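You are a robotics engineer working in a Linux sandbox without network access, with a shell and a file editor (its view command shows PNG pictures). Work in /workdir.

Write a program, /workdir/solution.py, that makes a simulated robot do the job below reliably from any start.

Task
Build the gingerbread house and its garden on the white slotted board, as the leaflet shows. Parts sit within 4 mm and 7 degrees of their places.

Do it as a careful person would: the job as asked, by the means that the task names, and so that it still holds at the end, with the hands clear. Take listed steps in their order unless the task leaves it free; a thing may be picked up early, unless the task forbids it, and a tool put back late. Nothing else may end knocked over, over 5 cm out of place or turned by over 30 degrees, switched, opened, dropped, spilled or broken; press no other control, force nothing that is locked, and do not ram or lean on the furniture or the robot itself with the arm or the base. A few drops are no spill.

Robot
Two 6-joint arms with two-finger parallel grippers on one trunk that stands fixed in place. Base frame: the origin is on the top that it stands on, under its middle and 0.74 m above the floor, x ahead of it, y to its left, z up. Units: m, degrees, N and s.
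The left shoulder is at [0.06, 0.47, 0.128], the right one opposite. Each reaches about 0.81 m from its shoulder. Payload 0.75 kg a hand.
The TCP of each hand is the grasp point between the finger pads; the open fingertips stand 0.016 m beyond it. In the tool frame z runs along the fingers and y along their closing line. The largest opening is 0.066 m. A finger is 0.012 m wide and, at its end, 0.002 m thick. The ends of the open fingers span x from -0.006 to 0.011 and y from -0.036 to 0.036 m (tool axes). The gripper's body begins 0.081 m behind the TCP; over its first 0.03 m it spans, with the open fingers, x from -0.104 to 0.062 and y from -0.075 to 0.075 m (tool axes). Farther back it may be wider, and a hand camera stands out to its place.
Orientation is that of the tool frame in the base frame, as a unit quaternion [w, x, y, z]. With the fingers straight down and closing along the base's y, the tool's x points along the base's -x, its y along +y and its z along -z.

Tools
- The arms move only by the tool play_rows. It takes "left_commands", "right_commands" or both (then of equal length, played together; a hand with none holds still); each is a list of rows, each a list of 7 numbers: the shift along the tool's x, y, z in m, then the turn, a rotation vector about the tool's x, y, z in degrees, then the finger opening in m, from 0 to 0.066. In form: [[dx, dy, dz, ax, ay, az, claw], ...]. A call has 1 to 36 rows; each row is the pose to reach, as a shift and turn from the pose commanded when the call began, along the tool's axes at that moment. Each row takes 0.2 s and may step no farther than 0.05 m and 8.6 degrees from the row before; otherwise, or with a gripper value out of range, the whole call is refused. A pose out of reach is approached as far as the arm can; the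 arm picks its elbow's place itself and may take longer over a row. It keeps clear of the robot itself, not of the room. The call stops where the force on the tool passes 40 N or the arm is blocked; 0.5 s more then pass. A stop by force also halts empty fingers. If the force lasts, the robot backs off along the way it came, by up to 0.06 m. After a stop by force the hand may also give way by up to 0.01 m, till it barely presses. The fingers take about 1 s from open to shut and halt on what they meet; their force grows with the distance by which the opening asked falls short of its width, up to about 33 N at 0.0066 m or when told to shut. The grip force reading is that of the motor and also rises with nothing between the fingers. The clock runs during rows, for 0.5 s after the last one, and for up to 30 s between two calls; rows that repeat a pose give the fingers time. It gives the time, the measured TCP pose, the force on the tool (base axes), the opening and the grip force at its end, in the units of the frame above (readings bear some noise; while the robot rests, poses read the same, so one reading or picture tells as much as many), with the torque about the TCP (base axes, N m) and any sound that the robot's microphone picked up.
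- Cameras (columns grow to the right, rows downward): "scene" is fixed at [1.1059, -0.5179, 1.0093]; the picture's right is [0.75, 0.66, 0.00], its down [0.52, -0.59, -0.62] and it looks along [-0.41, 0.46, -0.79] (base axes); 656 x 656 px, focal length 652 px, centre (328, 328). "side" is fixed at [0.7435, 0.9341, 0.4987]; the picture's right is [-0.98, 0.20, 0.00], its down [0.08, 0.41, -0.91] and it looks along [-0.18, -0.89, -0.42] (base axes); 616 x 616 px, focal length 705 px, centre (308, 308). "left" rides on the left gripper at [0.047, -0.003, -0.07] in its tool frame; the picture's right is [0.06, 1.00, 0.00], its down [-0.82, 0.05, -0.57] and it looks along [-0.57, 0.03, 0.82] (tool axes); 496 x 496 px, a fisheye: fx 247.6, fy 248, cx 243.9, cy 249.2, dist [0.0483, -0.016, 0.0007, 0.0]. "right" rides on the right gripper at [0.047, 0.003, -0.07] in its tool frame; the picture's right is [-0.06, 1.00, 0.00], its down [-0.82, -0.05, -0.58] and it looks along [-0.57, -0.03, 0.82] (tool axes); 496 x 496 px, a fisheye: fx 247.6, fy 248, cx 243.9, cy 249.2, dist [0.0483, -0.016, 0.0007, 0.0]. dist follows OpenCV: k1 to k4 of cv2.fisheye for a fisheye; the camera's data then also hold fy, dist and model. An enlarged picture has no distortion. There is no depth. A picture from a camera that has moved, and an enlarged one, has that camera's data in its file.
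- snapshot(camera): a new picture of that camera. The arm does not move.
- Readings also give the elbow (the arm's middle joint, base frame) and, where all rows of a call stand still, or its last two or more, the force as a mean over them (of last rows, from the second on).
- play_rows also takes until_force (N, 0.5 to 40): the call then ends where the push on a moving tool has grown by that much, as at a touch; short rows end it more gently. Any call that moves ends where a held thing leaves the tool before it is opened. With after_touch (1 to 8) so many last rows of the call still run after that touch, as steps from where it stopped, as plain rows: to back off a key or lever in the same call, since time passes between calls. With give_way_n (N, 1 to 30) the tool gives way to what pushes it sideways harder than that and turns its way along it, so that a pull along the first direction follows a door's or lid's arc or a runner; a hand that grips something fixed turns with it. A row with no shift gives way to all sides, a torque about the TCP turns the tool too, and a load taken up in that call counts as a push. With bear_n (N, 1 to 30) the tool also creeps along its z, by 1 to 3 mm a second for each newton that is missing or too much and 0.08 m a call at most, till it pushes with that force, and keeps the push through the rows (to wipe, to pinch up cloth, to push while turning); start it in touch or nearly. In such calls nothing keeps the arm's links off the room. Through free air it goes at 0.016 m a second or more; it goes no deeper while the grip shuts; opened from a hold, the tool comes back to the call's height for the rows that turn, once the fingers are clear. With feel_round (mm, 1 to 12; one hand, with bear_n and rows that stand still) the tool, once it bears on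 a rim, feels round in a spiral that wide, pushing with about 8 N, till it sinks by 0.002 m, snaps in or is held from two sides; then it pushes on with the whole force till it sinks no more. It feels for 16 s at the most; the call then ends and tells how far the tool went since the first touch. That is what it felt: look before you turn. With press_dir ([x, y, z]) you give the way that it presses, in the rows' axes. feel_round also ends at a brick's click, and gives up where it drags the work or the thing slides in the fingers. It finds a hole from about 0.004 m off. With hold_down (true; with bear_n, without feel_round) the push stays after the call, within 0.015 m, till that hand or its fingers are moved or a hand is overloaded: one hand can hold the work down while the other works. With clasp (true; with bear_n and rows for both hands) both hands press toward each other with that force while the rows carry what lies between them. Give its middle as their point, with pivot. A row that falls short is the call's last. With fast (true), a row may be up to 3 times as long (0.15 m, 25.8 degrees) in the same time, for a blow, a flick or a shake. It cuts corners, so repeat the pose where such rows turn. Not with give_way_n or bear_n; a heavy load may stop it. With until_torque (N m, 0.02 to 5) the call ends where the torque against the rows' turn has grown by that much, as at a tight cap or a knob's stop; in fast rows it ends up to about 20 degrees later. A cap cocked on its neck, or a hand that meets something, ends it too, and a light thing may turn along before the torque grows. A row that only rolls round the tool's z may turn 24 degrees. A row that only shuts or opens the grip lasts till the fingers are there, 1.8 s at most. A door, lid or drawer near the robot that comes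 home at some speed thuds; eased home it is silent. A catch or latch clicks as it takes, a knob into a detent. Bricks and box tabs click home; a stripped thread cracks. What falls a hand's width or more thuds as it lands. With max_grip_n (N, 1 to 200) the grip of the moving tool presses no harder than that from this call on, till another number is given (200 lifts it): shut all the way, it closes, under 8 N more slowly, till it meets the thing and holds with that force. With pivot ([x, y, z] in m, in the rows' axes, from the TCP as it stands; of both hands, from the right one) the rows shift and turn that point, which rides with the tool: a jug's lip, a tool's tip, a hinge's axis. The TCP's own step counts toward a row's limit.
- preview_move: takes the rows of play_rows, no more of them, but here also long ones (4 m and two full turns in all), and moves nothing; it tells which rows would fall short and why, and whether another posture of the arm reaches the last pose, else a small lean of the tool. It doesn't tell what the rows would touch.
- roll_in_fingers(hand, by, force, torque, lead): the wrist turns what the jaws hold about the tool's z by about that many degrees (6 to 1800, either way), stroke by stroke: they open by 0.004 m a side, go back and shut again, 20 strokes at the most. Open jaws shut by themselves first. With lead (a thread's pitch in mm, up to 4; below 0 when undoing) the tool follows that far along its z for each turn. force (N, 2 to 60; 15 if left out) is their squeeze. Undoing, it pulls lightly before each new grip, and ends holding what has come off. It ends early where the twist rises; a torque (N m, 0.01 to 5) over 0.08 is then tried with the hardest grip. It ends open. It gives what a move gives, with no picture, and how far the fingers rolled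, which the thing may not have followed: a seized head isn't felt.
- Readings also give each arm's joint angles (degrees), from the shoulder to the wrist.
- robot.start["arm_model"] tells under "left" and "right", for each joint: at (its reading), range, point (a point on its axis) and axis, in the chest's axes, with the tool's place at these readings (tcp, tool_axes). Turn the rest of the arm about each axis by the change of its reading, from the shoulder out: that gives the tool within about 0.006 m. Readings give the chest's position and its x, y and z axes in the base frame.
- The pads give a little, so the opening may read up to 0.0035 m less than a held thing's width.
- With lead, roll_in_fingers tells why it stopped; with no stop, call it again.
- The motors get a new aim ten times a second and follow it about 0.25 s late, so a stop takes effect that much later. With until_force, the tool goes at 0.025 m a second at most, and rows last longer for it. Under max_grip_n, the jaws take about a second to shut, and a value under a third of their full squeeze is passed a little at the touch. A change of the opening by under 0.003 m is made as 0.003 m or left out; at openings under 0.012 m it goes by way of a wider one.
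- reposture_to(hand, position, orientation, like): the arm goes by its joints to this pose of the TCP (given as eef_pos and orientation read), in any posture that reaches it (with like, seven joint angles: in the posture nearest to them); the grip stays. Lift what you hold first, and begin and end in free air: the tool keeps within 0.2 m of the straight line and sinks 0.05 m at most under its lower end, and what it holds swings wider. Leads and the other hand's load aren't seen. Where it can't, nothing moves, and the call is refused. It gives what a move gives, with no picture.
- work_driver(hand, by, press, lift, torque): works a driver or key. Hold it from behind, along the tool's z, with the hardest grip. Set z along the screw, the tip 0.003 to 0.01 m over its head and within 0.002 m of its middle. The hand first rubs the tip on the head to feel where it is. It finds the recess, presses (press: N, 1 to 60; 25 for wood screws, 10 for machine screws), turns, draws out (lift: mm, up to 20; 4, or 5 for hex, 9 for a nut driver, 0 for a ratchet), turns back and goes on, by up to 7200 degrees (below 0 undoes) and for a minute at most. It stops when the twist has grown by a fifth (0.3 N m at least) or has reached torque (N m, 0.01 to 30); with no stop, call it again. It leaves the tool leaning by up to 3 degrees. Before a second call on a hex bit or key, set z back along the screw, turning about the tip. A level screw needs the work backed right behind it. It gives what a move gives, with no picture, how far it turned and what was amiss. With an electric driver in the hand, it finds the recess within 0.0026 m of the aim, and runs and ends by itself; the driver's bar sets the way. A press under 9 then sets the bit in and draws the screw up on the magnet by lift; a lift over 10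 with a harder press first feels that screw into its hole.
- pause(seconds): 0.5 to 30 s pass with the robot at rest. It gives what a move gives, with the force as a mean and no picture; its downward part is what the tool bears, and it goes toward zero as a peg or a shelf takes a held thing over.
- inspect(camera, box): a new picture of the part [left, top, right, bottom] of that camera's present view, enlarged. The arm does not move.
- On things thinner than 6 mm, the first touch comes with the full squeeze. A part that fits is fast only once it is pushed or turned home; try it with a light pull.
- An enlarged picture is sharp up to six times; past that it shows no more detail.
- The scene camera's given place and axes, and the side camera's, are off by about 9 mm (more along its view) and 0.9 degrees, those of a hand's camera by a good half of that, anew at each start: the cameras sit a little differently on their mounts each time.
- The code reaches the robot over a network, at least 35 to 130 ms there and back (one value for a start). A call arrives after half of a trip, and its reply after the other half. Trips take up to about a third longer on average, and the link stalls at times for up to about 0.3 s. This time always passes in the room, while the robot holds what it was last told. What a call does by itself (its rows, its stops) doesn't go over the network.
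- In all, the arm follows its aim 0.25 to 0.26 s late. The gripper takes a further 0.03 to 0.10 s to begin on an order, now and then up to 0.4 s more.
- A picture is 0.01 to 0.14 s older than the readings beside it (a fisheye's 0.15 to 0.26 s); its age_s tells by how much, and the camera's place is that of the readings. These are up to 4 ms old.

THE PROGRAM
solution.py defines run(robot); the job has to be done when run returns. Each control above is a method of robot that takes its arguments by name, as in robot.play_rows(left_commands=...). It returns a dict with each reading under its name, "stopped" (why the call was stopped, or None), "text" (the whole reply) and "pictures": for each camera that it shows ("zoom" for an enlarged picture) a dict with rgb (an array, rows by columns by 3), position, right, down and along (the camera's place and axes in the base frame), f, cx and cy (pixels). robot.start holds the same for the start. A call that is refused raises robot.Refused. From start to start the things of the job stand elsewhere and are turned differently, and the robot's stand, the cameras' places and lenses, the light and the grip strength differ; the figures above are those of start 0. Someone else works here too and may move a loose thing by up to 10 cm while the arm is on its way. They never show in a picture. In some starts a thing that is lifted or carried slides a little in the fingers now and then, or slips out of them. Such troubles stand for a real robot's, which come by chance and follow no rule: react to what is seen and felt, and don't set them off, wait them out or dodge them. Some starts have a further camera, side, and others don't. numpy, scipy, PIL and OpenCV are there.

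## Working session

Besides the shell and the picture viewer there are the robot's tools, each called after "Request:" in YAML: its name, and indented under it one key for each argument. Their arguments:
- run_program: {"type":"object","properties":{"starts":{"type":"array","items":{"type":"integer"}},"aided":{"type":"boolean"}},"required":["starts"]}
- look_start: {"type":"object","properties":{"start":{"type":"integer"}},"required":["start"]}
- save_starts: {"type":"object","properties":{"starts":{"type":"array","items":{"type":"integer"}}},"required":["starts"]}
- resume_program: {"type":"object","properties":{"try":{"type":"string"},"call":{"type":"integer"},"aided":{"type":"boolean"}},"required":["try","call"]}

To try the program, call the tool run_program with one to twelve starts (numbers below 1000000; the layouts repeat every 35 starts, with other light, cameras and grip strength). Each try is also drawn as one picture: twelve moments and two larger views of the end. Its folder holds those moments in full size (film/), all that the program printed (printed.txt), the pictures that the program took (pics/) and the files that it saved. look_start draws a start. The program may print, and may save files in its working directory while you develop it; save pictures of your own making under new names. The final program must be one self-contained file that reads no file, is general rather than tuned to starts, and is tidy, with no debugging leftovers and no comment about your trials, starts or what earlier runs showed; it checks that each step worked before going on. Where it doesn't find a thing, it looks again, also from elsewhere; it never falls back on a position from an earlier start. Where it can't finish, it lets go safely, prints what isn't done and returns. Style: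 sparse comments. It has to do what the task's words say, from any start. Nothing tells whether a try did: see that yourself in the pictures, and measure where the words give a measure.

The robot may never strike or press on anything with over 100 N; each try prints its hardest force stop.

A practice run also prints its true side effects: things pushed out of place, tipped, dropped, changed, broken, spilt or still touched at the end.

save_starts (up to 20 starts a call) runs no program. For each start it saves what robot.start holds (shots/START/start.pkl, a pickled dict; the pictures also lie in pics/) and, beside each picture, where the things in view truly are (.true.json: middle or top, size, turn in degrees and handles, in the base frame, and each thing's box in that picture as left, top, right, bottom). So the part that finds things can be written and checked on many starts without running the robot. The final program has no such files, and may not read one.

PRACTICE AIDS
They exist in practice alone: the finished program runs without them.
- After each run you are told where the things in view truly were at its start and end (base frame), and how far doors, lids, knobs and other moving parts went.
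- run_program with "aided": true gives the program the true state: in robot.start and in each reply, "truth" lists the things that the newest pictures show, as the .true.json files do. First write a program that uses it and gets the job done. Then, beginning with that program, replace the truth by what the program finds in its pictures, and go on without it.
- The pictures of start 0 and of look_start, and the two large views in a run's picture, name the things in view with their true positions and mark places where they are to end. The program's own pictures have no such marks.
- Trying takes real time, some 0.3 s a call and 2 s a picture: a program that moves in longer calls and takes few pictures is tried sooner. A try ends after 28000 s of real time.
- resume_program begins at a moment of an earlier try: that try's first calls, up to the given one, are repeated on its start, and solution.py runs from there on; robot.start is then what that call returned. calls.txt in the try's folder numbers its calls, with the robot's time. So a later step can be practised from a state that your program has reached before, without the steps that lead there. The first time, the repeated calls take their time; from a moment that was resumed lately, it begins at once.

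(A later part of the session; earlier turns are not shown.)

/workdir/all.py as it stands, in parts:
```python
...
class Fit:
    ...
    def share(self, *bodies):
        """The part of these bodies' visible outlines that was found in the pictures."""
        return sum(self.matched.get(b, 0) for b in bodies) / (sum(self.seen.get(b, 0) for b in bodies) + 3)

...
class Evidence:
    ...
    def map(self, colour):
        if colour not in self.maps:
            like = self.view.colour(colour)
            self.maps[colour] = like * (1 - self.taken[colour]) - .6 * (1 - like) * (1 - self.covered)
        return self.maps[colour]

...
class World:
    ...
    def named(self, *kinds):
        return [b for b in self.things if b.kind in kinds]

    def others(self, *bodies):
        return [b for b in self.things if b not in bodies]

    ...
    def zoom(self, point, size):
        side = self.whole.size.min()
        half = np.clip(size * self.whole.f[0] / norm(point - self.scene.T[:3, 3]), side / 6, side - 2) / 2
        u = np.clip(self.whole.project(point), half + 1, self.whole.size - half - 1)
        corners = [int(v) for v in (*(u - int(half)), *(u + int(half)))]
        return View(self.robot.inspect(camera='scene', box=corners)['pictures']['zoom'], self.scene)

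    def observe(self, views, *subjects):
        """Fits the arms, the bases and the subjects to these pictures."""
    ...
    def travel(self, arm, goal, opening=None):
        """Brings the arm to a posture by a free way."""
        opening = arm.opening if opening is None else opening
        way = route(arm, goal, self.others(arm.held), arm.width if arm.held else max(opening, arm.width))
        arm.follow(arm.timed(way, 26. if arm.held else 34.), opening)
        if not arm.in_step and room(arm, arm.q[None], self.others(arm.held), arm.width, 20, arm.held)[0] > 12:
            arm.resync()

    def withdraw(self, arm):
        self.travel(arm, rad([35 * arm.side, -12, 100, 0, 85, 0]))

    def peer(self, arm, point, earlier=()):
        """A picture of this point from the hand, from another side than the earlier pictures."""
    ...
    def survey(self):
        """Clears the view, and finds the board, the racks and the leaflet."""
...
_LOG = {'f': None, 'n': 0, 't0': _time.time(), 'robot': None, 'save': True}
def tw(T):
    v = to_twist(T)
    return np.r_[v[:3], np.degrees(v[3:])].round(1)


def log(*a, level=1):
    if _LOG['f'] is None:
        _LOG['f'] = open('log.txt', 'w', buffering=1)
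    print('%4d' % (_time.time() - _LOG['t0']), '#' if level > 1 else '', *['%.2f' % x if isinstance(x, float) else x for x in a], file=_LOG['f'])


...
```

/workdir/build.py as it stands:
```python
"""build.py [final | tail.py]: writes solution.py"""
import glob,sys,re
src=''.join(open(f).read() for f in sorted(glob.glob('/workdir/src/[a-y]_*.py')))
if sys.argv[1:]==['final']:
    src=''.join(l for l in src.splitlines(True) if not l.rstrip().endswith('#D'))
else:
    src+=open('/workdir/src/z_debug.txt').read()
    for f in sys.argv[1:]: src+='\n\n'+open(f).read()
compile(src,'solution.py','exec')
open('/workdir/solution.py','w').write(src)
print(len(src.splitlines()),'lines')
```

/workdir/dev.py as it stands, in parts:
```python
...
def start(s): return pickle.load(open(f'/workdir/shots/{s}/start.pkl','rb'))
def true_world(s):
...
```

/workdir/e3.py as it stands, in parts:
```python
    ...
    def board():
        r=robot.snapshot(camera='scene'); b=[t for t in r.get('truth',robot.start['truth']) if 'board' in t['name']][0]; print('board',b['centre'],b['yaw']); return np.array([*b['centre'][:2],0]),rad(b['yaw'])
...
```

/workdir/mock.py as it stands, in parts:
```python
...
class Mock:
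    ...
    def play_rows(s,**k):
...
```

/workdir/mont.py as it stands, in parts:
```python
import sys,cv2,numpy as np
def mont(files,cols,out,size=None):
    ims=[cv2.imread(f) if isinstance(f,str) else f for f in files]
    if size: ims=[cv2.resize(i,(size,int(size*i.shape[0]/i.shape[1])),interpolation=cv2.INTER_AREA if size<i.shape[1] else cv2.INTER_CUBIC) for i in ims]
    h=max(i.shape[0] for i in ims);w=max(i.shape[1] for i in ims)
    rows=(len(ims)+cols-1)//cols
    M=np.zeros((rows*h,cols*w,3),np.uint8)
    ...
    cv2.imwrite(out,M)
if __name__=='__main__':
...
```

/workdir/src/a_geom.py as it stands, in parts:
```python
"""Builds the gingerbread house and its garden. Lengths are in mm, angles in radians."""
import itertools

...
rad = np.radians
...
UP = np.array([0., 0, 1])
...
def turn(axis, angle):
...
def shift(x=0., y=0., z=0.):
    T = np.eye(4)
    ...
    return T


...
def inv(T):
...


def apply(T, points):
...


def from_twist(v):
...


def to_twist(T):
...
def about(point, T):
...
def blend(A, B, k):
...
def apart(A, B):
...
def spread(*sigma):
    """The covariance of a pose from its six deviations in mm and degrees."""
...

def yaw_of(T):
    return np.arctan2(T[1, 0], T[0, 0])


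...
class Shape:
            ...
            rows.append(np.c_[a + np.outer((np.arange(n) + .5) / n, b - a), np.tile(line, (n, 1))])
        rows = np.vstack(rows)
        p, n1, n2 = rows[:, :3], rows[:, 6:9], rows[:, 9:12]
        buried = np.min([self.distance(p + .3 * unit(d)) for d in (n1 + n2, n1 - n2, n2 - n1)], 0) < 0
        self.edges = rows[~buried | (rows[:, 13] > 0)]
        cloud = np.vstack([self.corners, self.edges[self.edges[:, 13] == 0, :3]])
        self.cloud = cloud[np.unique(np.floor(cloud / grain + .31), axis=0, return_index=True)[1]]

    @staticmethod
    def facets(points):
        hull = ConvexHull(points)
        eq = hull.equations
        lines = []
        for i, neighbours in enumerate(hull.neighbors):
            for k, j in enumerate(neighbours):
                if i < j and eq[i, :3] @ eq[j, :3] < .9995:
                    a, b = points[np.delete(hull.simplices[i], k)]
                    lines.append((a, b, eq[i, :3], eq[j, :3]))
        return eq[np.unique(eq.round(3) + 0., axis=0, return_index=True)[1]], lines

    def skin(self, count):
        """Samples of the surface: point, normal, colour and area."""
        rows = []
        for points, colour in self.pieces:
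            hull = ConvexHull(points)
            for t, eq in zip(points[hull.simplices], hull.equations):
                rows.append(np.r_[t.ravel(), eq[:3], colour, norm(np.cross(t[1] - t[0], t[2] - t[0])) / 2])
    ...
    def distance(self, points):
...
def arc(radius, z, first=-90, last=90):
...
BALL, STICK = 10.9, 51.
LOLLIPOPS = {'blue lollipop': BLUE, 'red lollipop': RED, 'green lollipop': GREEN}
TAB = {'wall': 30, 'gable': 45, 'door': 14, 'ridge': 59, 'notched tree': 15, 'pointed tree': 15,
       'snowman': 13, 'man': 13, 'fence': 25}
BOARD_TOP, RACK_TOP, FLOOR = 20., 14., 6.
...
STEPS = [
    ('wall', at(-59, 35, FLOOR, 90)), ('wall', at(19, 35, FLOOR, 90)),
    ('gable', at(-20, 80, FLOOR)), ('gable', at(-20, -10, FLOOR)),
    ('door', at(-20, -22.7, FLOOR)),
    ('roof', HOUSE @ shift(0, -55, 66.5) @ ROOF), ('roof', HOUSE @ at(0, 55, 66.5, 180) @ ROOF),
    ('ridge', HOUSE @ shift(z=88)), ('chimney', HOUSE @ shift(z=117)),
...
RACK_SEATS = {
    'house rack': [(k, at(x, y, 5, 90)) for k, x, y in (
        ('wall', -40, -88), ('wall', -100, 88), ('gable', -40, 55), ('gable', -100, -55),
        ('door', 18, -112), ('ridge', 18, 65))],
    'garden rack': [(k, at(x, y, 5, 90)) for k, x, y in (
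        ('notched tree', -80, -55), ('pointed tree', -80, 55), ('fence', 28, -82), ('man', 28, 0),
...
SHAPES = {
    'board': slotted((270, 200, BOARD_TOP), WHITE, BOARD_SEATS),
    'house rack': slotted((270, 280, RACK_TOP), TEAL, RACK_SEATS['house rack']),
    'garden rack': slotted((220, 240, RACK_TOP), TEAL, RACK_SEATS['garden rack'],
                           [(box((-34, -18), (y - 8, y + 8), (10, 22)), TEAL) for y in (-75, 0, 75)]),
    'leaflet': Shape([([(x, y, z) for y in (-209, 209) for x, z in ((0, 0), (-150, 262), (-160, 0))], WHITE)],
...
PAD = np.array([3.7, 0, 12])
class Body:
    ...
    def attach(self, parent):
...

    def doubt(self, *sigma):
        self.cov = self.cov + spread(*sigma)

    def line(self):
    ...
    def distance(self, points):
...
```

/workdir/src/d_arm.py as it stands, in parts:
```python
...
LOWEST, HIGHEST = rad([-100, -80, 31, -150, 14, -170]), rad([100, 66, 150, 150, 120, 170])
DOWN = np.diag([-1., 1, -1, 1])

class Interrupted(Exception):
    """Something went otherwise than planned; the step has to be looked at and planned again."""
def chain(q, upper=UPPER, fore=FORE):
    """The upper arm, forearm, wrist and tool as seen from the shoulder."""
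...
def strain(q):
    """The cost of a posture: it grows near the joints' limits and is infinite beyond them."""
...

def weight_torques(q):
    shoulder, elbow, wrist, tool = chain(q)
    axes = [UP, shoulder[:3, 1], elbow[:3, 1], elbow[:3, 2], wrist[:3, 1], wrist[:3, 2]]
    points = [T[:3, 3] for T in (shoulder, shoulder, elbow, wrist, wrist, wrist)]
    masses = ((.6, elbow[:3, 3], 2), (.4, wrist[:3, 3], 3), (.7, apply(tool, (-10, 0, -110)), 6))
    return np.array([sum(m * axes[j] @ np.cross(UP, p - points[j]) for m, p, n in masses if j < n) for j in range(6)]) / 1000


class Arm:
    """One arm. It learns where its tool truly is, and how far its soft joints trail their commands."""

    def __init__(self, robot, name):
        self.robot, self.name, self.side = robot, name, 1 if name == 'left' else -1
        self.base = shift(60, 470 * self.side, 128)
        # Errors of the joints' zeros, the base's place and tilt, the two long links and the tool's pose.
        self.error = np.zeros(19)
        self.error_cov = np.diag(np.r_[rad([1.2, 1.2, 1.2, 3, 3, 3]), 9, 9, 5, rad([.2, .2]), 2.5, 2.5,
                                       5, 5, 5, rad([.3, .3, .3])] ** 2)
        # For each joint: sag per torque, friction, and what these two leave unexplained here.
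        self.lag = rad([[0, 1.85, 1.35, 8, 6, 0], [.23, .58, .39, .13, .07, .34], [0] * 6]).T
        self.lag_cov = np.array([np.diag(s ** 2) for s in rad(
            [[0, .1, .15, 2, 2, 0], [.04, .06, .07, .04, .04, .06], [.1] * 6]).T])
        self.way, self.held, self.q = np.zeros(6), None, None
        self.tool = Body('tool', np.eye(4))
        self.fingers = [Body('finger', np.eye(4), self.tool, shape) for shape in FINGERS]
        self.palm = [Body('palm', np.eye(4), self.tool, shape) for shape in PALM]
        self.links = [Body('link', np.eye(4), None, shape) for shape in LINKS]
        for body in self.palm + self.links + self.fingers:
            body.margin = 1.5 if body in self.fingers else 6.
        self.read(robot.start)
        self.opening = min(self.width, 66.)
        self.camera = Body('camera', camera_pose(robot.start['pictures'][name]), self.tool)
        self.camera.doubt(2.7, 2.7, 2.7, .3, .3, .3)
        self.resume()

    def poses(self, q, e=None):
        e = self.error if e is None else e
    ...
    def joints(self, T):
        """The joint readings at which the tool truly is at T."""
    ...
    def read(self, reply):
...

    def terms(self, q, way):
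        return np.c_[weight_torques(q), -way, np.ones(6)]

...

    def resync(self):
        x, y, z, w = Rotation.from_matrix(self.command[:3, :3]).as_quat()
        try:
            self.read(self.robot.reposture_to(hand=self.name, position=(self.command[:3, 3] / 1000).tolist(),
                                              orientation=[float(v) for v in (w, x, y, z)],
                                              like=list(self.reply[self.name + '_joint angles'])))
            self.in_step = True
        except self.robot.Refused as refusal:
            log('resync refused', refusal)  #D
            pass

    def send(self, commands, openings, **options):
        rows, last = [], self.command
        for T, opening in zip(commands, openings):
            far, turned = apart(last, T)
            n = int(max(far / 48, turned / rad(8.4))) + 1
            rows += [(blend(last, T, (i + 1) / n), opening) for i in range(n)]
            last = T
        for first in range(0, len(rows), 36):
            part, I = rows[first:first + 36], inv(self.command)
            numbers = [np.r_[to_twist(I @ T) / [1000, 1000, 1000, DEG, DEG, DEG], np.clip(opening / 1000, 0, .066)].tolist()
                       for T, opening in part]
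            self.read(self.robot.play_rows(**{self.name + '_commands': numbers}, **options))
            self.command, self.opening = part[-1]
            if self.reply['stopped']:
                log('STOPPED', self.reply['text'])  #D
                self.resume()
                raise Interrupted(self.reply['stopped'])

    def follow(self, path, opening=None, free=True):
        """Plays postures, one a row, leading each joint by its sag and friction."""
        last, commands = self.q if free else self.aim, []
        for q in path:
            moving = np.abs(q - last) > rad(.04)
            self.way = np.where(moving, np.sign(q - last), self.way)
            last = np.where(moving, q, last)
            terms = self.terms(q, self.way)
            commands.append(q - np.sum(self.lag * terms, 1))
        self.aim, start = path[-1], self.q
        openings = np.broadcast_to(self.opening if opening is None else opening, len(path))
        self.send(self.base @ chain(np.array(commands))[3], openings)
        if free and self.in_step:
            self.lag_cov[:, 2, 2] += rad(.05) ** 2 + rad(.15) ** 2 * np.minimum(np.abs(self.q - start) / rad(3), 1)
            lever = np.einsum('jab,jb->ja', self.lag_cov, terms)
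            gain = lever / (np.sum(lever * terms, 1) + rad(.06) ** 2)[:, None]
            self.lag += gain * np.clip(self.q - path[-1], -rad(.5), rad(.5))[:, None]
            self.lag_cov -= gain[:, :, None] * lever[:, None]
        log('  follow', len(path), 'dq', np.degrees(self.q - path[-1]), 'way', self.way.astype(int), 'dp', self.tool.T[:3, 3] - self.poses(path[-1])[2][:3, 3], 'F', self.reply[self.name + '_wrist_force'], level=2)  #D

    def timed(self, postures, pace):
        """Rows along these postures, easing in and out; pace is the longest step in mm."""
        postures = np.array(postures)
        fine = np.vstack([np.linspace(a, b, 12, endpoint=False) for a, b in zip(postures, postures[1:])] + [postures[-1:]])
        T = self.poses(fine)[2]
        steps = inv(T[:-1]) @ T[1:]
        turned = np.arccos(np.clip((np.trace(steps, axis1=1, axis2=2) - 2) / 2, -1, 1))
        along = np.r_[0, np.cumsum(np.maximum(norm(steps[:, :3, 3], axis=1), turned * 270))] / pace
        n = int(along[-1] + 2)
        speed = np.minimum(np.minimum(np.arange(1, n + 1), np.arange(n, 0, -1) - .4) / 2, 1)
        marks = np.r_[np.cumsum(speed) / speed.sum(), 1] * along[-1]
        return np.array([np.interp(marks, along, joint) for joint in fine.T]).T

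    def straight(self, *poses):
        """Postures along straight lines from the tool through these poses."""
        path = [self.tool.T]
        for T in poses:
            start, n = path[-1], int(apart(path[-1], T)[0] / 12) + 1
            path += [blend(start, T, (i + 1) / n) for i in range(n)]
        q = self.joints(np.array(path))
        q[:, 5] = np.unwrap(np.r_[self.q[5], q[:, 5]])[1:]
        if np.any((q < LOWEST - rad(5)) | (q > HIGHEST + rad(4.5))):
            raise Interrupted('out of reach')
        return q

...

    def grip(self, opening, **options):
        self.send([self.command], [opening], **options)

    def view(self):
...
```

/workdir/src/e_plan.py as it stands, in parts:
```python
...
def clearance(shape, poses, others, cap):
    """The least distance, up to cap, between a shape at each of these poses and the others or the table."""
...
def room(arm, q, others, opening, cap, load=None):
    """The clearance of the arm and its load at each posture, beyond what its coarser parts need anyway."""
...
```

View /workdir/v/a.png

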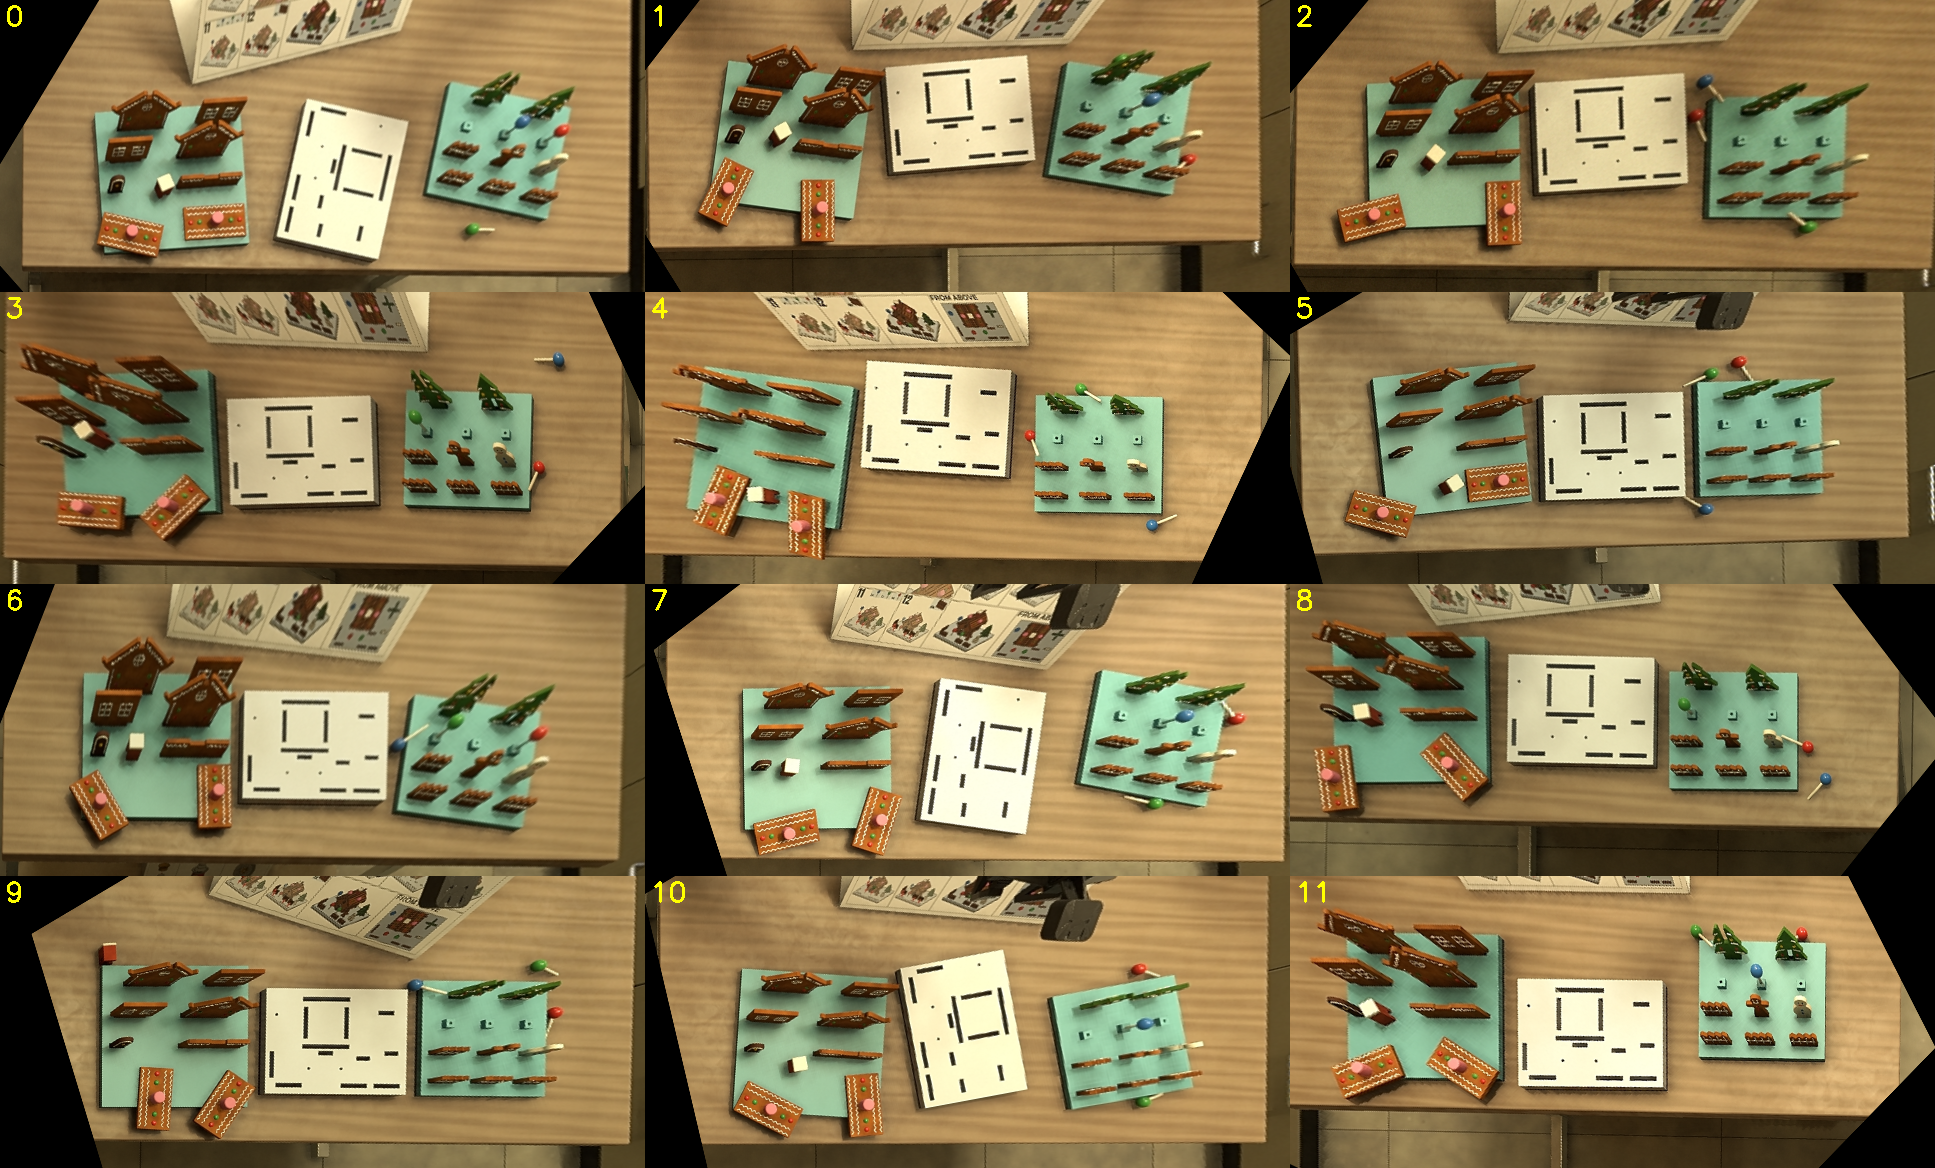

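```bash
cd /workdir && python - <<'EOF'
import re
p='src/a_geom.py'; s=open(p).read()
s=s.replace('''def yaw_of(T):''','''def adjoint(T):
    R = T[:3, :3]
    return np.block([[R, np.cross(T[:3, 3], R.T).T], [np.zeros((3, 3)), R]])


def yaw_of(T):''')
s=s.replace('''    def doubt(self, *sigma):
        self.cov = self.cov + spread(*sigma)
''','''    def doubt(self, *sigma, frame=None):
        A = np.eye(6) if frame is None else adjoint(inv(self.T @ shift(*self.pivot)) @ frame)
        self.cov = self.cov + A @ spread(*sigma) @ A.T
''')
open(p,'w').write(s)

p='src/d_arm.py'; s=open(p).read()
a=s.index('def weight_torques'); b=s.index('class Arm:')
s=s[:a]+'''def torques(q, force=np.zeros(3)):
    """What the arm's weight asks of each joint (kg m), and what a force at the pads does (N m)."""
    shoulder, elbow, wrist, tool = chain(q)
    axes = np.array([UP, shoulder[:3, 1], elbow[:3, 1], elbow[:3, 2], wrist[:3, 1], wrist[:3, 2]])
    points = np.array([T[:3, 3] for T in (shoulder, shoulder, elbow, wrist, wrist, wrist)])
    levers = [np.cross(axes, p - points) / 1000 for p in (elbow[:3, 3], wrist[:3, 3], *apply(tool, [(-10, 0, -110), PAD]))]
    weight = sum(-m * lever[:, 2] * (np.arange(6) < n) for m, lever, n in zip((.6, .4, .7), levers, (2, 3, 6)))
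    return weight, levers[3] @ force


'''+s[b:]
s=s.replace('''DOWN = np.diag''','''STIFFNESS = np.array([183, 304, 416, 70, 94, 30])
DOWN = np.diag''')
a=s.index('        # For each joint: sag per torque'); b=s.index("        self.way, self.held")
s=s[:a]+'''        # For each joint: sag per torque, friction, friction per torque, and what these leave unexplained here.
        self.lag = rad([[0, 1.85, 1.35, 8, 6, 0], [.25, .35, .25, .15, .1, .34], [0, .6, .6, 0, 0, 0], [0] * 6]).T
        self.lag_cov = np.array([np.diag(s ** 2) for s in rad(
            [[0, .2, .3, 2, 2, 0], [.08, .15, .12, .06, .06, .1], [0, .4, .4, 1, 1, 0], [.1] * 6]).T])
'''+s[b:]
s=s.replace('''        self.resume()

    def poses''','''        self.resume(sagging=True)

    def poses''')
a=s.index('    def terms(self'); b=s.index('    def resync')
s=s[:a]+'''    @staticmethod
    def terms(q, way):
        weight = torques(q)[0]
        return np.c_[weight, -way, -way * np.abs(weight), np.ones(6)]

    def resume(self, sagging=False):
        """Guesses the commanded pose from the readings."""
        self.command = self.base @ chain(self.q - sagging * np.sum(self.lag * self.terms(self.q, 0 * self.way), 1))[3]
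        self.aim, self.in_step = self.q, False

'''+s[b:]
a=s.index('    def follow(self'); b=s.index('    def timed')
s=s[:a]+'''    def follow(self, path, opening=None, touching=False, force=np.zeros(3)):
        """Plays postures, one a row, leading each joint by its sag, its friction and the force it is to exert."""
        last, slid, commands = self.aim if touching else self.q, np.zeros(6), []
        for q in path:
            moving = np.abs(q - last) > rad(.04)
            way = np.where(moving, np.sign(q - last), self.way)
            slid = slid * (way == self.way) + moving * np.abs(q - last)
            last, self.way = np.where(moving, q, last), way
            terms = self.terms(q, way)
            commands.append(q - np.sum(self.lag * terms, 1) + torques(q, force)[1] / STIFFNESS)
        self.aim, start = path[-1], self.q
        openings = np.broadcast_to(self.opening if opening is None else opening, len(path))
        self.send(self.base @ chain(np.array(commands))[3], openings)
        if not touching and self.in_step:
            log('LAG', self.name, *np.degrees(np.r_[start, path[-1], commands[-1], self.q, slid]).round(3).astype(str), *self.way, self.held is not None, level=3)  #D
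            self.lag_cov[:, 3, 3] += rad(.02) ** 2 + rad(.08) ** 2 * np.minimum(np.abs(self.q - start) / rad(10), 1)
            lever = np.einsum('jab,jb->ja', self.lag_cov, terms)
            noise = rad([.05, .1, .2, .15, .15, .15]) * np.where(slid > rad(.4), 1, 4)
            gain = lever / (np.sum(lever * terms, 1) + noise ** 2)[:, None]
            self.lag += gain * np.clip(self.q - path[-1], -rad(.8), rad(.8))[:, None]
            self.lag_cov -= gain[:, :, None] * lever[:, None]
        log('  follow', len(path), 'dq', np.degrees(self.q - path[-1]), 'way', self.way.astype(int), 'dp', self.tool.T[:3, 3] - self.poses(path[-1])[2][:3, 3], 'F', self.reply[self.name + '_wrist_force'], level=2)  #D

'''+s[b:]
a=s.index('    def straight(self'); b=s.index('    def grip(self')
s=s[:a]+'''    def straight(self, start, poses):
        """Postures along straight lines from a posture through these poses."""
        path = [self.poses(start)[2]]
        for T in poses:
            last, n = path[-1], int(apart(path[-1], T)[0] / 12) + 1
            path += [blend(last, T, (i + 1) / n) for i in range(n)]
        q = self.joints(np.array(path))
        q[:, 5] = np.unwrap(np.r_[self.q[5], q[:, 5]])[1:]
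        if np.any((q < LOWEST - rad(5)) | (q > HIGHEST + rad(4.5))):
            raise Interrupted('out of reach')
        return q

    def move(self, *poses, pace=10., touching=False, **options):
        self.follow(self.timed(self.straight(self.aim if touching else self.q, poses), pace), touching=touching, **options)

    def carry(self, *poses, **options):
        """Moves the held thing through these poses."""
        self.move(*[T @ inv(self.held.rel) for T in poses], **options)

    def relax(self):
        """Takes the strain out of the joints where they stand."""
        self.way = np.zeros(6)
        self.aim = self.q
        self.follow([self.q], touching=True)

'''+s[b:]
s=s.replace("            self.read(self.robot.play_rows(","            _LOG['calls'] += 0  #D\n            self.read(self.robot.play_rows(") if False else s
open(p,'w').write(s)
EOF
cat >> src/e_plan.py <<'EOF'


# ---------------------------------------------------------------- grasps

def pinch(point, frame, tilt):
    """The tool with its pads at a point: it closes along the frame's y and leans about that axis."""
    return shift(*point) @ frame @ turn(1, rad(tilt)) @ DOWN @ shift(*-PAD)


def symmetries(kind):
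    return turn(2, rad(np.arange(0, 360, 15 if kind in LOLLIPOPS else 180)))


@functools.lru_cache(None)
def grasps(kind):
    """The ways to hold a thing: the tool's poses in its frame, the widths gripped and the costs."""
    shape, rows, one, across = SHAPES[kind], [], np.eye(4), turn(2, rad(90))
    if kind in LOLLIPOPS:
        rows = [(pinch((0, 0, STICK), one, t), 2 * BALL, (t / 60) ** 2) for t in range(-100, 101, 10)]
    elif kind == 'roof':
        rows = [(pinch((0, 0, 15), turn(2, rad(a)), t), 22, (t / 35) ** 2)
                for a in range(0, 180, 15) for t in range(-50, 51, 10)]
    elif kind == 'chimney':
        rows = [(pinch((0, 0, z), F, t), 23, (t / 60) ** 2 + abs(z - 21) / 6)
                for F in (one, across) for z in (18, 21, 24) for t in range(-100, 101, 10)]
    elif kind == 'door':
        rows = [(pinch((0, y, z), across, t), 28, (t / 45) ** 2 + abs(y) / 3 + abs(z - 38) / 12)
                for y in (-1.5, 0, 1.5) for z in (32, 38, 42) for t in range(-60, 61, 6)]
    else:
        ring = np.array([(x, 0, z) for x, z in arc(1, 0, 0, 345)])
        liked = min(shape.high[2] - 14, 50)
        for x, z in itertools.product(range(-42, 43, 6), np.arange(shape.high[2] - 6, 22, -5)):
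            cover = np.mean(shape.distance(np.vstack([ring * r + (x, 0, z) for r in (2, 4, 6)])) < 0)
            rows += [(pinch((x, 0, z), one, t), 8, (t / 35) ** 2 + (x / 16) ** 2 + ((z - liked) / 20) ** 2 + 8 * (1 - cover))
                     for t in range(-50, 51, 10) if cover > .7]
    return [np.array(column) for column in zip(*rows)]


def gape(width):
    return np.minimum(width + 18, 66)


class Stance:
    """The cost of having the hand on a thing at each of some poses with each grasp; clearance is checked on demand."""

    def __init__(self, arm, poses, tools, widths, others, lift):
        self.arm, self.widths, self.others = arm, widths, others
        T = poses[None] @ tools[:, None]
        self.q = arm.joints(np.stack([T, T @ shift(z=-18), T @ shift(z=-45), shift(z=lift) @ T], 2))
        self.cost = strain(self.q).max(2) + 20 * (np.ptp(self.q[..., 5], axis=2) > 3)
        self.checked = ~np.isfinite(self.cost)

    def check(self, rows):
        columns = self.cost[rows].argmin(1)
        fresh = ~self.checked[rows, columns]
        for width in np.unique(self.widths[rows[fresh]]):
            i = fresh & (self.widths[rows] == width)
            q = self.q[rows[i], columns[i], :3]
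            free = room(self.arm, q.reshape(-1, 6), self.others, gape(width), 9).reshape(-1, 3).min(1)
            self.cost[rows[i], columns[i]] += np.where(free < 1, np.inf, ((9 - free) / 3.5) ** 2)
        self.checked[rows, columns] = True
        return not fresh[0]


def choose(costs, *stances):
    """The grasp that suits all these stances best: its cost, its index, and the pose chosen in each."""
    for _ in range(60):
        total = costs + sum(s.cost.min(1) for s in stances)
        rows = np.argsort(total)[:min(16, np.isfinite(total).sum())]
        if not len(rows):
            break
        if all([s.check(rows) for s in stances]):
            return (total[rows[0]], rows[0], *[s.cost[rows[0]].argmin() for s in stances])
    return (np.inf,) + (0,) * (1 + len(stances))
EOF
sed -i 's/^import itertools/import functools\nimport itertools/' src/a_geom.py
cat > src/g_hands.py <<'EOF'


# ---------------------------------------------------------------- picking and placing

SUNK = {'roof': 0, 'ridge': 24, 'chimney': 13, 'pointed tree': 70}


class Hands(World):
    """Picks things up and fits them."""

    def plan(self, arm, part, goals):
        """The cost, the tool's pose on the part, the width gripped and the goal of the best way to one of these goals."""
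        tools, widths, costs = grasps(part.kind)
        turns = symmetries(part.kind)
        goals = (goals[:, None] @ turns).reshape(-1, 4, 4)
        cost, g, i, j = choose(costs, Stance(arm, part.T @ turns, tools, widths, self.things, 40),
                               Stance(arm, goals, tools, widths, self.others(part), SUNK.get(part.kind, 14) + 25))
        return cost, turns[i] @ tools[g], widths[g], goals[j] @ inv(turns[i])

    def pick(self, arm, part, tool, width):
        back = max(0, tool[:3, 2] @ tool[:3, 3] - (part.shape.corners @ tool[:3, 2]).min()) + 28
        back = next(b for b in (back, .7 * back, 40) if b == 40 or np.isfinite(strain(arm.joints(part.T @ tool @ shift(z=-b - 20)))))
        self.travel(arm, arm.joints(part.T @ tool @ shift(z=-back - 20)), gape(width))
        arm.move(part.T @ tool @ shift(z=-back))
        part.doubt(1, 1, .3, 1.5, .5, .5)
        fit = self.observe([arm.view()], part)
        if not fit.sound or fit.share(part) < .3:
            raise Interrupted('the %s is not where it was' % part.kind)
        arm.move(part.T @ tool @ shift(z=-14), part.T @ tool)
        log('  at grasp', tw(inv(part.T @ tool) @ arm.tool.T))  #D
        arm.grip(0)
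        log('  gripped', arm.width, arm.reply[arm.name + '_grasp_force'], tw(inv(part.T @ tool) @ arm.tool.T))  #D
        if not width - 4.5 < arm.width < width + 4:
            raise Interrupted('the %s was missed' % part.kind)
        error = to_twist(shift(*-PAD) @ inv(arm.tool.T) @ part.T @ tool @ shift(*PAD))
        part.parent, part.rel = arm.tool, about(PAD, from_twist(error * [1, 0, 1, 0, 1, 0])) @ inv(tool)
        arm.held, part.cov = part, np.zeros((6, 6))
        arm.carry(shift(z=32) @ part.T)

    def inspect_load(self, arm):
        part = arm.held
        part.doubt(2, .2, 2, .7, 3, .7, frame=arm.tool.T @ shift(*PAD))
        fit = self.observe([arm.view(), self.zoom(part.centre, 170)], part)
        return fit

    def release(self, arm, parent):
        part = arm.held
        arm.relax()
        part.attach(parent)
        arm.held = None
        arm.grip(gape(arm.width))
        arm.move(arm.tool.T @ shift(z=-45))

    def slot_in(self, arm, board, seat, offset=(0, 0)):
        """Lowers one corner of the tab into the slot, then the rest of it."""
        part, half = arm.held, TAB[arm.held.kind]
        S = board.T @ seat
        outward = (S[:3, 3] - arm.base[:3, 3]) @ S[:3, :3]
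        end = np.sign(outward[0])
        sides = [clearance(part.shape, (S @ shift(0, 10 * s, 26))[None], self.others(part), 10)[0] for s in (1, -1)]
        side = np.sign(sides[0] - sides[1] - .1 * np.sign(outward[1]))
        lean = min(rad(9), 7 / 2 / half)

        def pose(inset, aside, height, k=1.):
            corner = shift(end * (half - inset) + offset[0], side * aside + offset[1], BOARD_TOP - FLOOR + height)
            return board.T @ seat @ corner @ turn(1, end * lean * k) @ shift(-end * half)

        def where():
            X = inv(board.T @ seat) @ part.T
            return np.r_[apply(X, (end * half, 0, 0)) - (end * half, 0, 14), np.degrees(to_twist(X)[3:])]

        self.travel(arm, arm.joints(pose(3, 10, 36) @ inv(part.rel)))
        arm.carry(pose(3, 10, 14))
        self.inspect_load(arm)
        log('  end', end, 'side', side, 'hover', where())  #D
        arm.carry(pose(3, 2.5, 7), pose(3, 2.5, 2.5), pace=5)
        log('  above', where())  #D
        arm.carry(pose(3, 2.5, -4), pace=3, touching=True)
        log('  down', where(), arm.reply[arm.name + '_wrist_force'])  #D
        arm.carry(pose(3, -4, -5), pace=1.2, touching=True)
        log('  swept', where(), arm.reply[arm.name + '_wrist_force'])  #D
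        if where()[2] > -2:
            arm.carry(pose(3, 5, -7), pace=1.2, touching=True)
            log('  swept back', where(), arm.reply[arm.name + '_wrist_force'])  #D
        y = where()[1] * side
        arm.carry(pose(3, y, -8), pose(-3, y, -10), pace=2, touching=True)
        log('  to end', where(), arm.reply[arm.name + '_wrist_force'])  #D
        arm.carry(pose(-2, y, -14, 0), pose(0, y, -21, 0), pace=3, touching=True)
        log('  pressed', where(), arm.reply[arm.name + '_wrist_force'])  #D
        return where()[2] < -10
EOF
python - <<'EOF'
p='/workdir/src/z_debug.txt'; s=open(p).read()
s=s.replace("'#' if level > 1 else ''","'#' * (level - 1)")
open(p,'w').write(s)
EOF
cat > t14.py <<'EOF'
from dev import *
class R:
    class Refused(Exception): pass
for s in map(int,sys.argv[1:]):
    R.start=start(s); w=Hands(R); w.things=true_world(s); board=w.things[0]
    print(s,tw(board.T))
    for kind,seat in STEPS:
        if kind not in TAB: continue
        arm=w.arms['right' if kind in dict(RACK_SEATS['house rack']) else 'left']
        t=time.time(); P=[(w.plan(arm,p,(board.T@seat)[None]),p) for p in w.named(kind) if p.parent is not board]
        (c,G,wd,goal),p=min(P,key=lambda x:x[0][0])
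        print('  ',kind,'%.1f'%c,apply(G,PAD),'tilt %.0f'%np.degrees(np.arccos(-G[2,2])),'%.1fs'%(time.time()-t))
        p.attach(board); p.rel=seat
EOF
python t14.py 1 4
```

```text
1 [426. -12.   0.   0.   0.  94.]
   wall 0.0 [ 0.  0. 51.] tilt 0 0.2s
   wall 0.4 [ 0.  0. 51.] tilt 20 0.1s
   gable 0.0 [ 0.  0. 52.] tilt 0 0.3s
   gable 0.4 [ 0.  0. 52.] tilt 20 0.1s
   door inf [ 0.  -1.5 32. ] tilt 60 0.5s
   ridge 0.4 [ 0.  0. 26.] tilt 20 0.1s
   notched tree 0.3 [ 0.   0.  42.5] tilt 0 0.1s
   pointed tree 2.6 [-18.   0.  36.] tilt 10 1.2s
   snowman 0.1 [ 0.  0. 48.] tilt 10 0.1s
   man 1.0 [ 6.   0.  45.2] tilt 20 0.2s
   fence inf [-18.   0.  37.] tilt 50 0.0s
   fence inf [-18.   0.  37.] tilt 50 0.1s
   fence 1.1 [ 6.  0. 32.] tilt 30 0.2s
   fence 0.4 [ 0.  0. 27.] tilt 20 0.1s
4 [460. -23.   0.   0.   0.  87.]
   wall 0.1 [ 0.  0. 51.] tilt 10 0.1s
   wall 1.0 [ 0.  0. 56.] tilt 30 0.1s
   gable 0.1 [ 0.  0. 47.] tilt 10 0.2s
   gable 0.5 [ 0.  0. 47.] tilt 20 0.1s
   door inf [ 0.  -1.5 32. ] tilt 60 0.4s
   ridge 0.8 [ 0.  0. 26.] tilt 30 0.1s
   notched tree 0.3 [ 0.   0.  42.5] tilt 0 0.1s
   pointed tree 2.6 [-18.   0.  36.] tilt 10 0.9s
   snowman 0.4 [ 0.  0. 48.] tilt 20 0.1s
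   man 1.4 [ 0.   0.  40.2] tilt 30 0.1s
   fence inf [-18.   0.  37.] tilt 50 0.0s
   fence inf [-18.   0.  37.] tilt 50 0.0s
   fence 4.1 [ 6. -0. 32.] tilt 50 0.3s
   fence 1.8 [ 6.  0. 32.] tilt 40 0.1s
```

```bash
cd /workdir && cat > x2.py <<'EOF'
def run(robot):
    try:
        w = Hands(robot); views = w.survey(); board = w.named('board')[0]
        for name, rack, steps in (('right', 'house rack', STEPS[:4]), ('left', 'garden rack', [STEPS[i] for i in (9, 11, 12, 19)])):
            arm = w.arms[name]; rack = w.named(rack)[0]
            own = w.peer(arm, rack.centre, views[:1])
            for kind, seat in steps:
                (c, G, wd, goal), p = min([(w.plan(arm, p, (board.T @ seat)[None]), p) for p in w.named(kind) if p.parent is not board], key=lambda x: x[0][0])
                log('STEP', kind, c, apply(G, PAD), np.degrees(np.arccos(-G[2, 2])))
                if c > 50: continue
                goal = inv(board.T) @ goal
                w.pick(arm, p, G, wd)
                ok = w.slot_in(arm, board, goal)
                w.release(arm, board)
                p.doubt(1, 1, 2, 2, 2, 2)
                fit = w.observe([arm.view(), w.zoom(p.centre, 170)], p)
                log('RESULT', kind, ok, tw(inv(goal) @ p.rel), fit.share(p))
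            w.withdraw(arm)
    except Exception:
        log(traceback.format_exc()); print(traceback.format_exc())
EOF
python build.py x2.py
```

```text
1416 lines
```

Request:
run_program:
  starts: [1,4]

```text
start 1: the program ran to its end; ended at 333 s after 187 calls; force stops 0; side effects: none; picture: runs/014_start1/film.png
truly, at the start (base frame, m): slotted house board middle [0.426, -0.012, 0.01], turned 94.0 degrees; gingerbread wall middle [0.415, -0.414, 0.041], turned 82.0 degrees; gingerbread wall middle [0.382, -0.231, 0.041], turned 82.0 degrees; gingerbread gable middle [0.436, -0.273, 0.056], turned 82.0 degrees; gingerbread gable middle [0.361, -0.373, 0.056], turned 82.0 degrees; chocolate door biscuit middle [0.469, -0.447, 0.034], turned 82.0 degrees; gingerbread roof middle [0.569, -0.46, 0.026], turned 153.0 degrees; gingerbread roof middle [0.607, -0.285, 0.026], turned -1.0 degrees; gingerbread ridge middle [0.495, -0.271, 0.026], turned 82.0 degrees; gingerbread chimney middle [0.468, -0.362, 0.031], turned 118.0 degrees; notched tree biscuit middle [0.366, 0.259, 0.047], turned 80.0 degrees; pointed tree biscuit middle [0.385, 0.367, 0.047], turned 80.0 degrees; gingerbread man middle [0.482, 0.294, 0.038], turned 80.0 degrees; snowman biscuit middle [0.496, 0.373, 0.037], turned 80.0 degrees; gingerbread fence middle [0.52, 0.204, 0.027], turned 80.0 degrees; gingerbread fence middle [0.535, 0.284, 0.027], turned 80.0 degrees
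truly, at the end (base frame, m): slotted house board middle [0.426, -0.012, 0.01], turned 94.0 degrees; gingerbread wall middle [0.395, -0.074, 0.042], turned -176.0 degrees; gingerbread wall middle [0.391, 0.004, 0.042], turned -176.0 degrees; gingerbread gable middle [0.348, -0.038, 0.057], turned -86.0 degrees; gingerbread gable middle [0.438, -0.032, 0.057], turned -86.0 degrees; chocolate door biscuit middle [0.469, -0.447, 0.034], turned 82.0 degrees; gingerbread roof middle [0.569, -0.46, 0.026], turned 153.0 degrees; gingerbread roof middle [0.607, -0.285, 0.026], turned -1.0 degrees; gingerbread ridge middle [0.495, -0.271, 0.026], turned 82.0 degrees; gingerbread chimney middle [0.468, -0.362, 0.031], turned 118.0 degrees; notched tree biscuit middle [0.365, 0.079, 0.048], turned 93.0 degrees; pointed tree biscuit middle [0.385, 0.367, 0.047], turned 80.0 degrees; gingerbread man middle [0.455, 0.041, 0.039], turned 94.0 degrees; snowman biscuit middle [0.441, 0.095, 0.038], turned 94.0 degrees; gingerbread fence middle [0.52, 0.204, 0.027], turned 80.0 degrees; gingerbread fence middle [0.534, 0.284, 0.027], turned 80.0 degrees

start 4: the program ran to its end; ended at 305 s after 167 calls; force stops 0; side effects: none; picture: runs/014_start4/film.png
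truly, at the start (base frame, m): slotted house board middle [0.46, -0.023, 0.01], turned 87.0 degrees; gingerbread wall middle [0.467, -0.421, 0.041], turned 83.0 degrees; gingerbread wall middle [0.428, -0.239, 0.041], turned 83.0 degrees; gingerbread gable middle [0.484, -0.279, 0.056], turned 83.0 degrees; gingerbread gable middle [0.411, -0.381, 0.056], turned 83.0 degrees; chocolate door biscuit middle [0.521, -0.452, 0.034], turned 83.0 degrees; gingerbread roof middle [0.619, -0.423, 0.026], turned 158.0 degrees; gingerbread roof middle [0.666, -0.265, 0.025], turned -13.0 degrees; gingerbread ridge middle [0.543, -0.276, 0.026], turned 83.0 degrees; gingerbread chimney middle [0.612, -0.331, 0.031], turned -86.0 degrees; notched tree biscuit middle [0.44, 0.225, 0.047], turned 90.0 degrees; pointed tree biscuit middle [0.44, 0.335, 0.047], turned 90.0 degrees; gingerbread man middle [0.548, 0.28, 0.038], turned 90.0 degrees; snowman biscuit middle [0.548, 0.36, 0.037], turned 90.0 degrees; gingerbread fence middle [0.602, 0.198, 0.027], turned 90.0 degrees; gingerbread fence middle [0.602, 0.28, 0.027], turned 90.0 degrees
truly, at the end (base frame, m): slotted house board middle [0.46, -0.023, 0.01], turned 87.0 degrees; gingerbread wall middle [0.423, -0.08, 0.042], turned -3.0 degrees; gingerbread wall middle [0.428, -0.239, 0.041], turned 83.0 degrees; gingerbread gable middle [0.38, -0.039, 0.057], turned 87.0 degrees; gingerbread gable middle [0.47, -0.043, 0.057], turned -93.0 degrees; chocolate door biscuit middle [0.521, -0.452, 0.034], turned 83.0 degrees; gingerbread roof middle [0.619, -0.423, 0.026], turned 158.0 degrees; gingerbread roof middle [0.666, -0.265, 0.025], turned -13.0 degrees; gingerbread ridge middle [0.543, -0.276, 0.026], turned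 83.0 degrees; gingerbread chimney middle [0.612, -0.331, 0.031], turned -86.0 degrees; notched tree biscuit middle [0.41, 0.074, 0.048], turned 87.0 degrees; pointed tree biscuit middle [0.44, 0.335, 0.047], turned 90.0 degrees; gingerbread man middle [0.495, 0.027, 0.039], turned 87.0 degrees; snowman biscuit middle [0.487, 0.081, 0.038], turned -93.0 degrees; gingerbread fence middle [0.602, 0.198, 0.027], turned 90.0 degrees; gingerbread fence middle [0.602, 0.28, 0.027], turned 90.0 degrees
```

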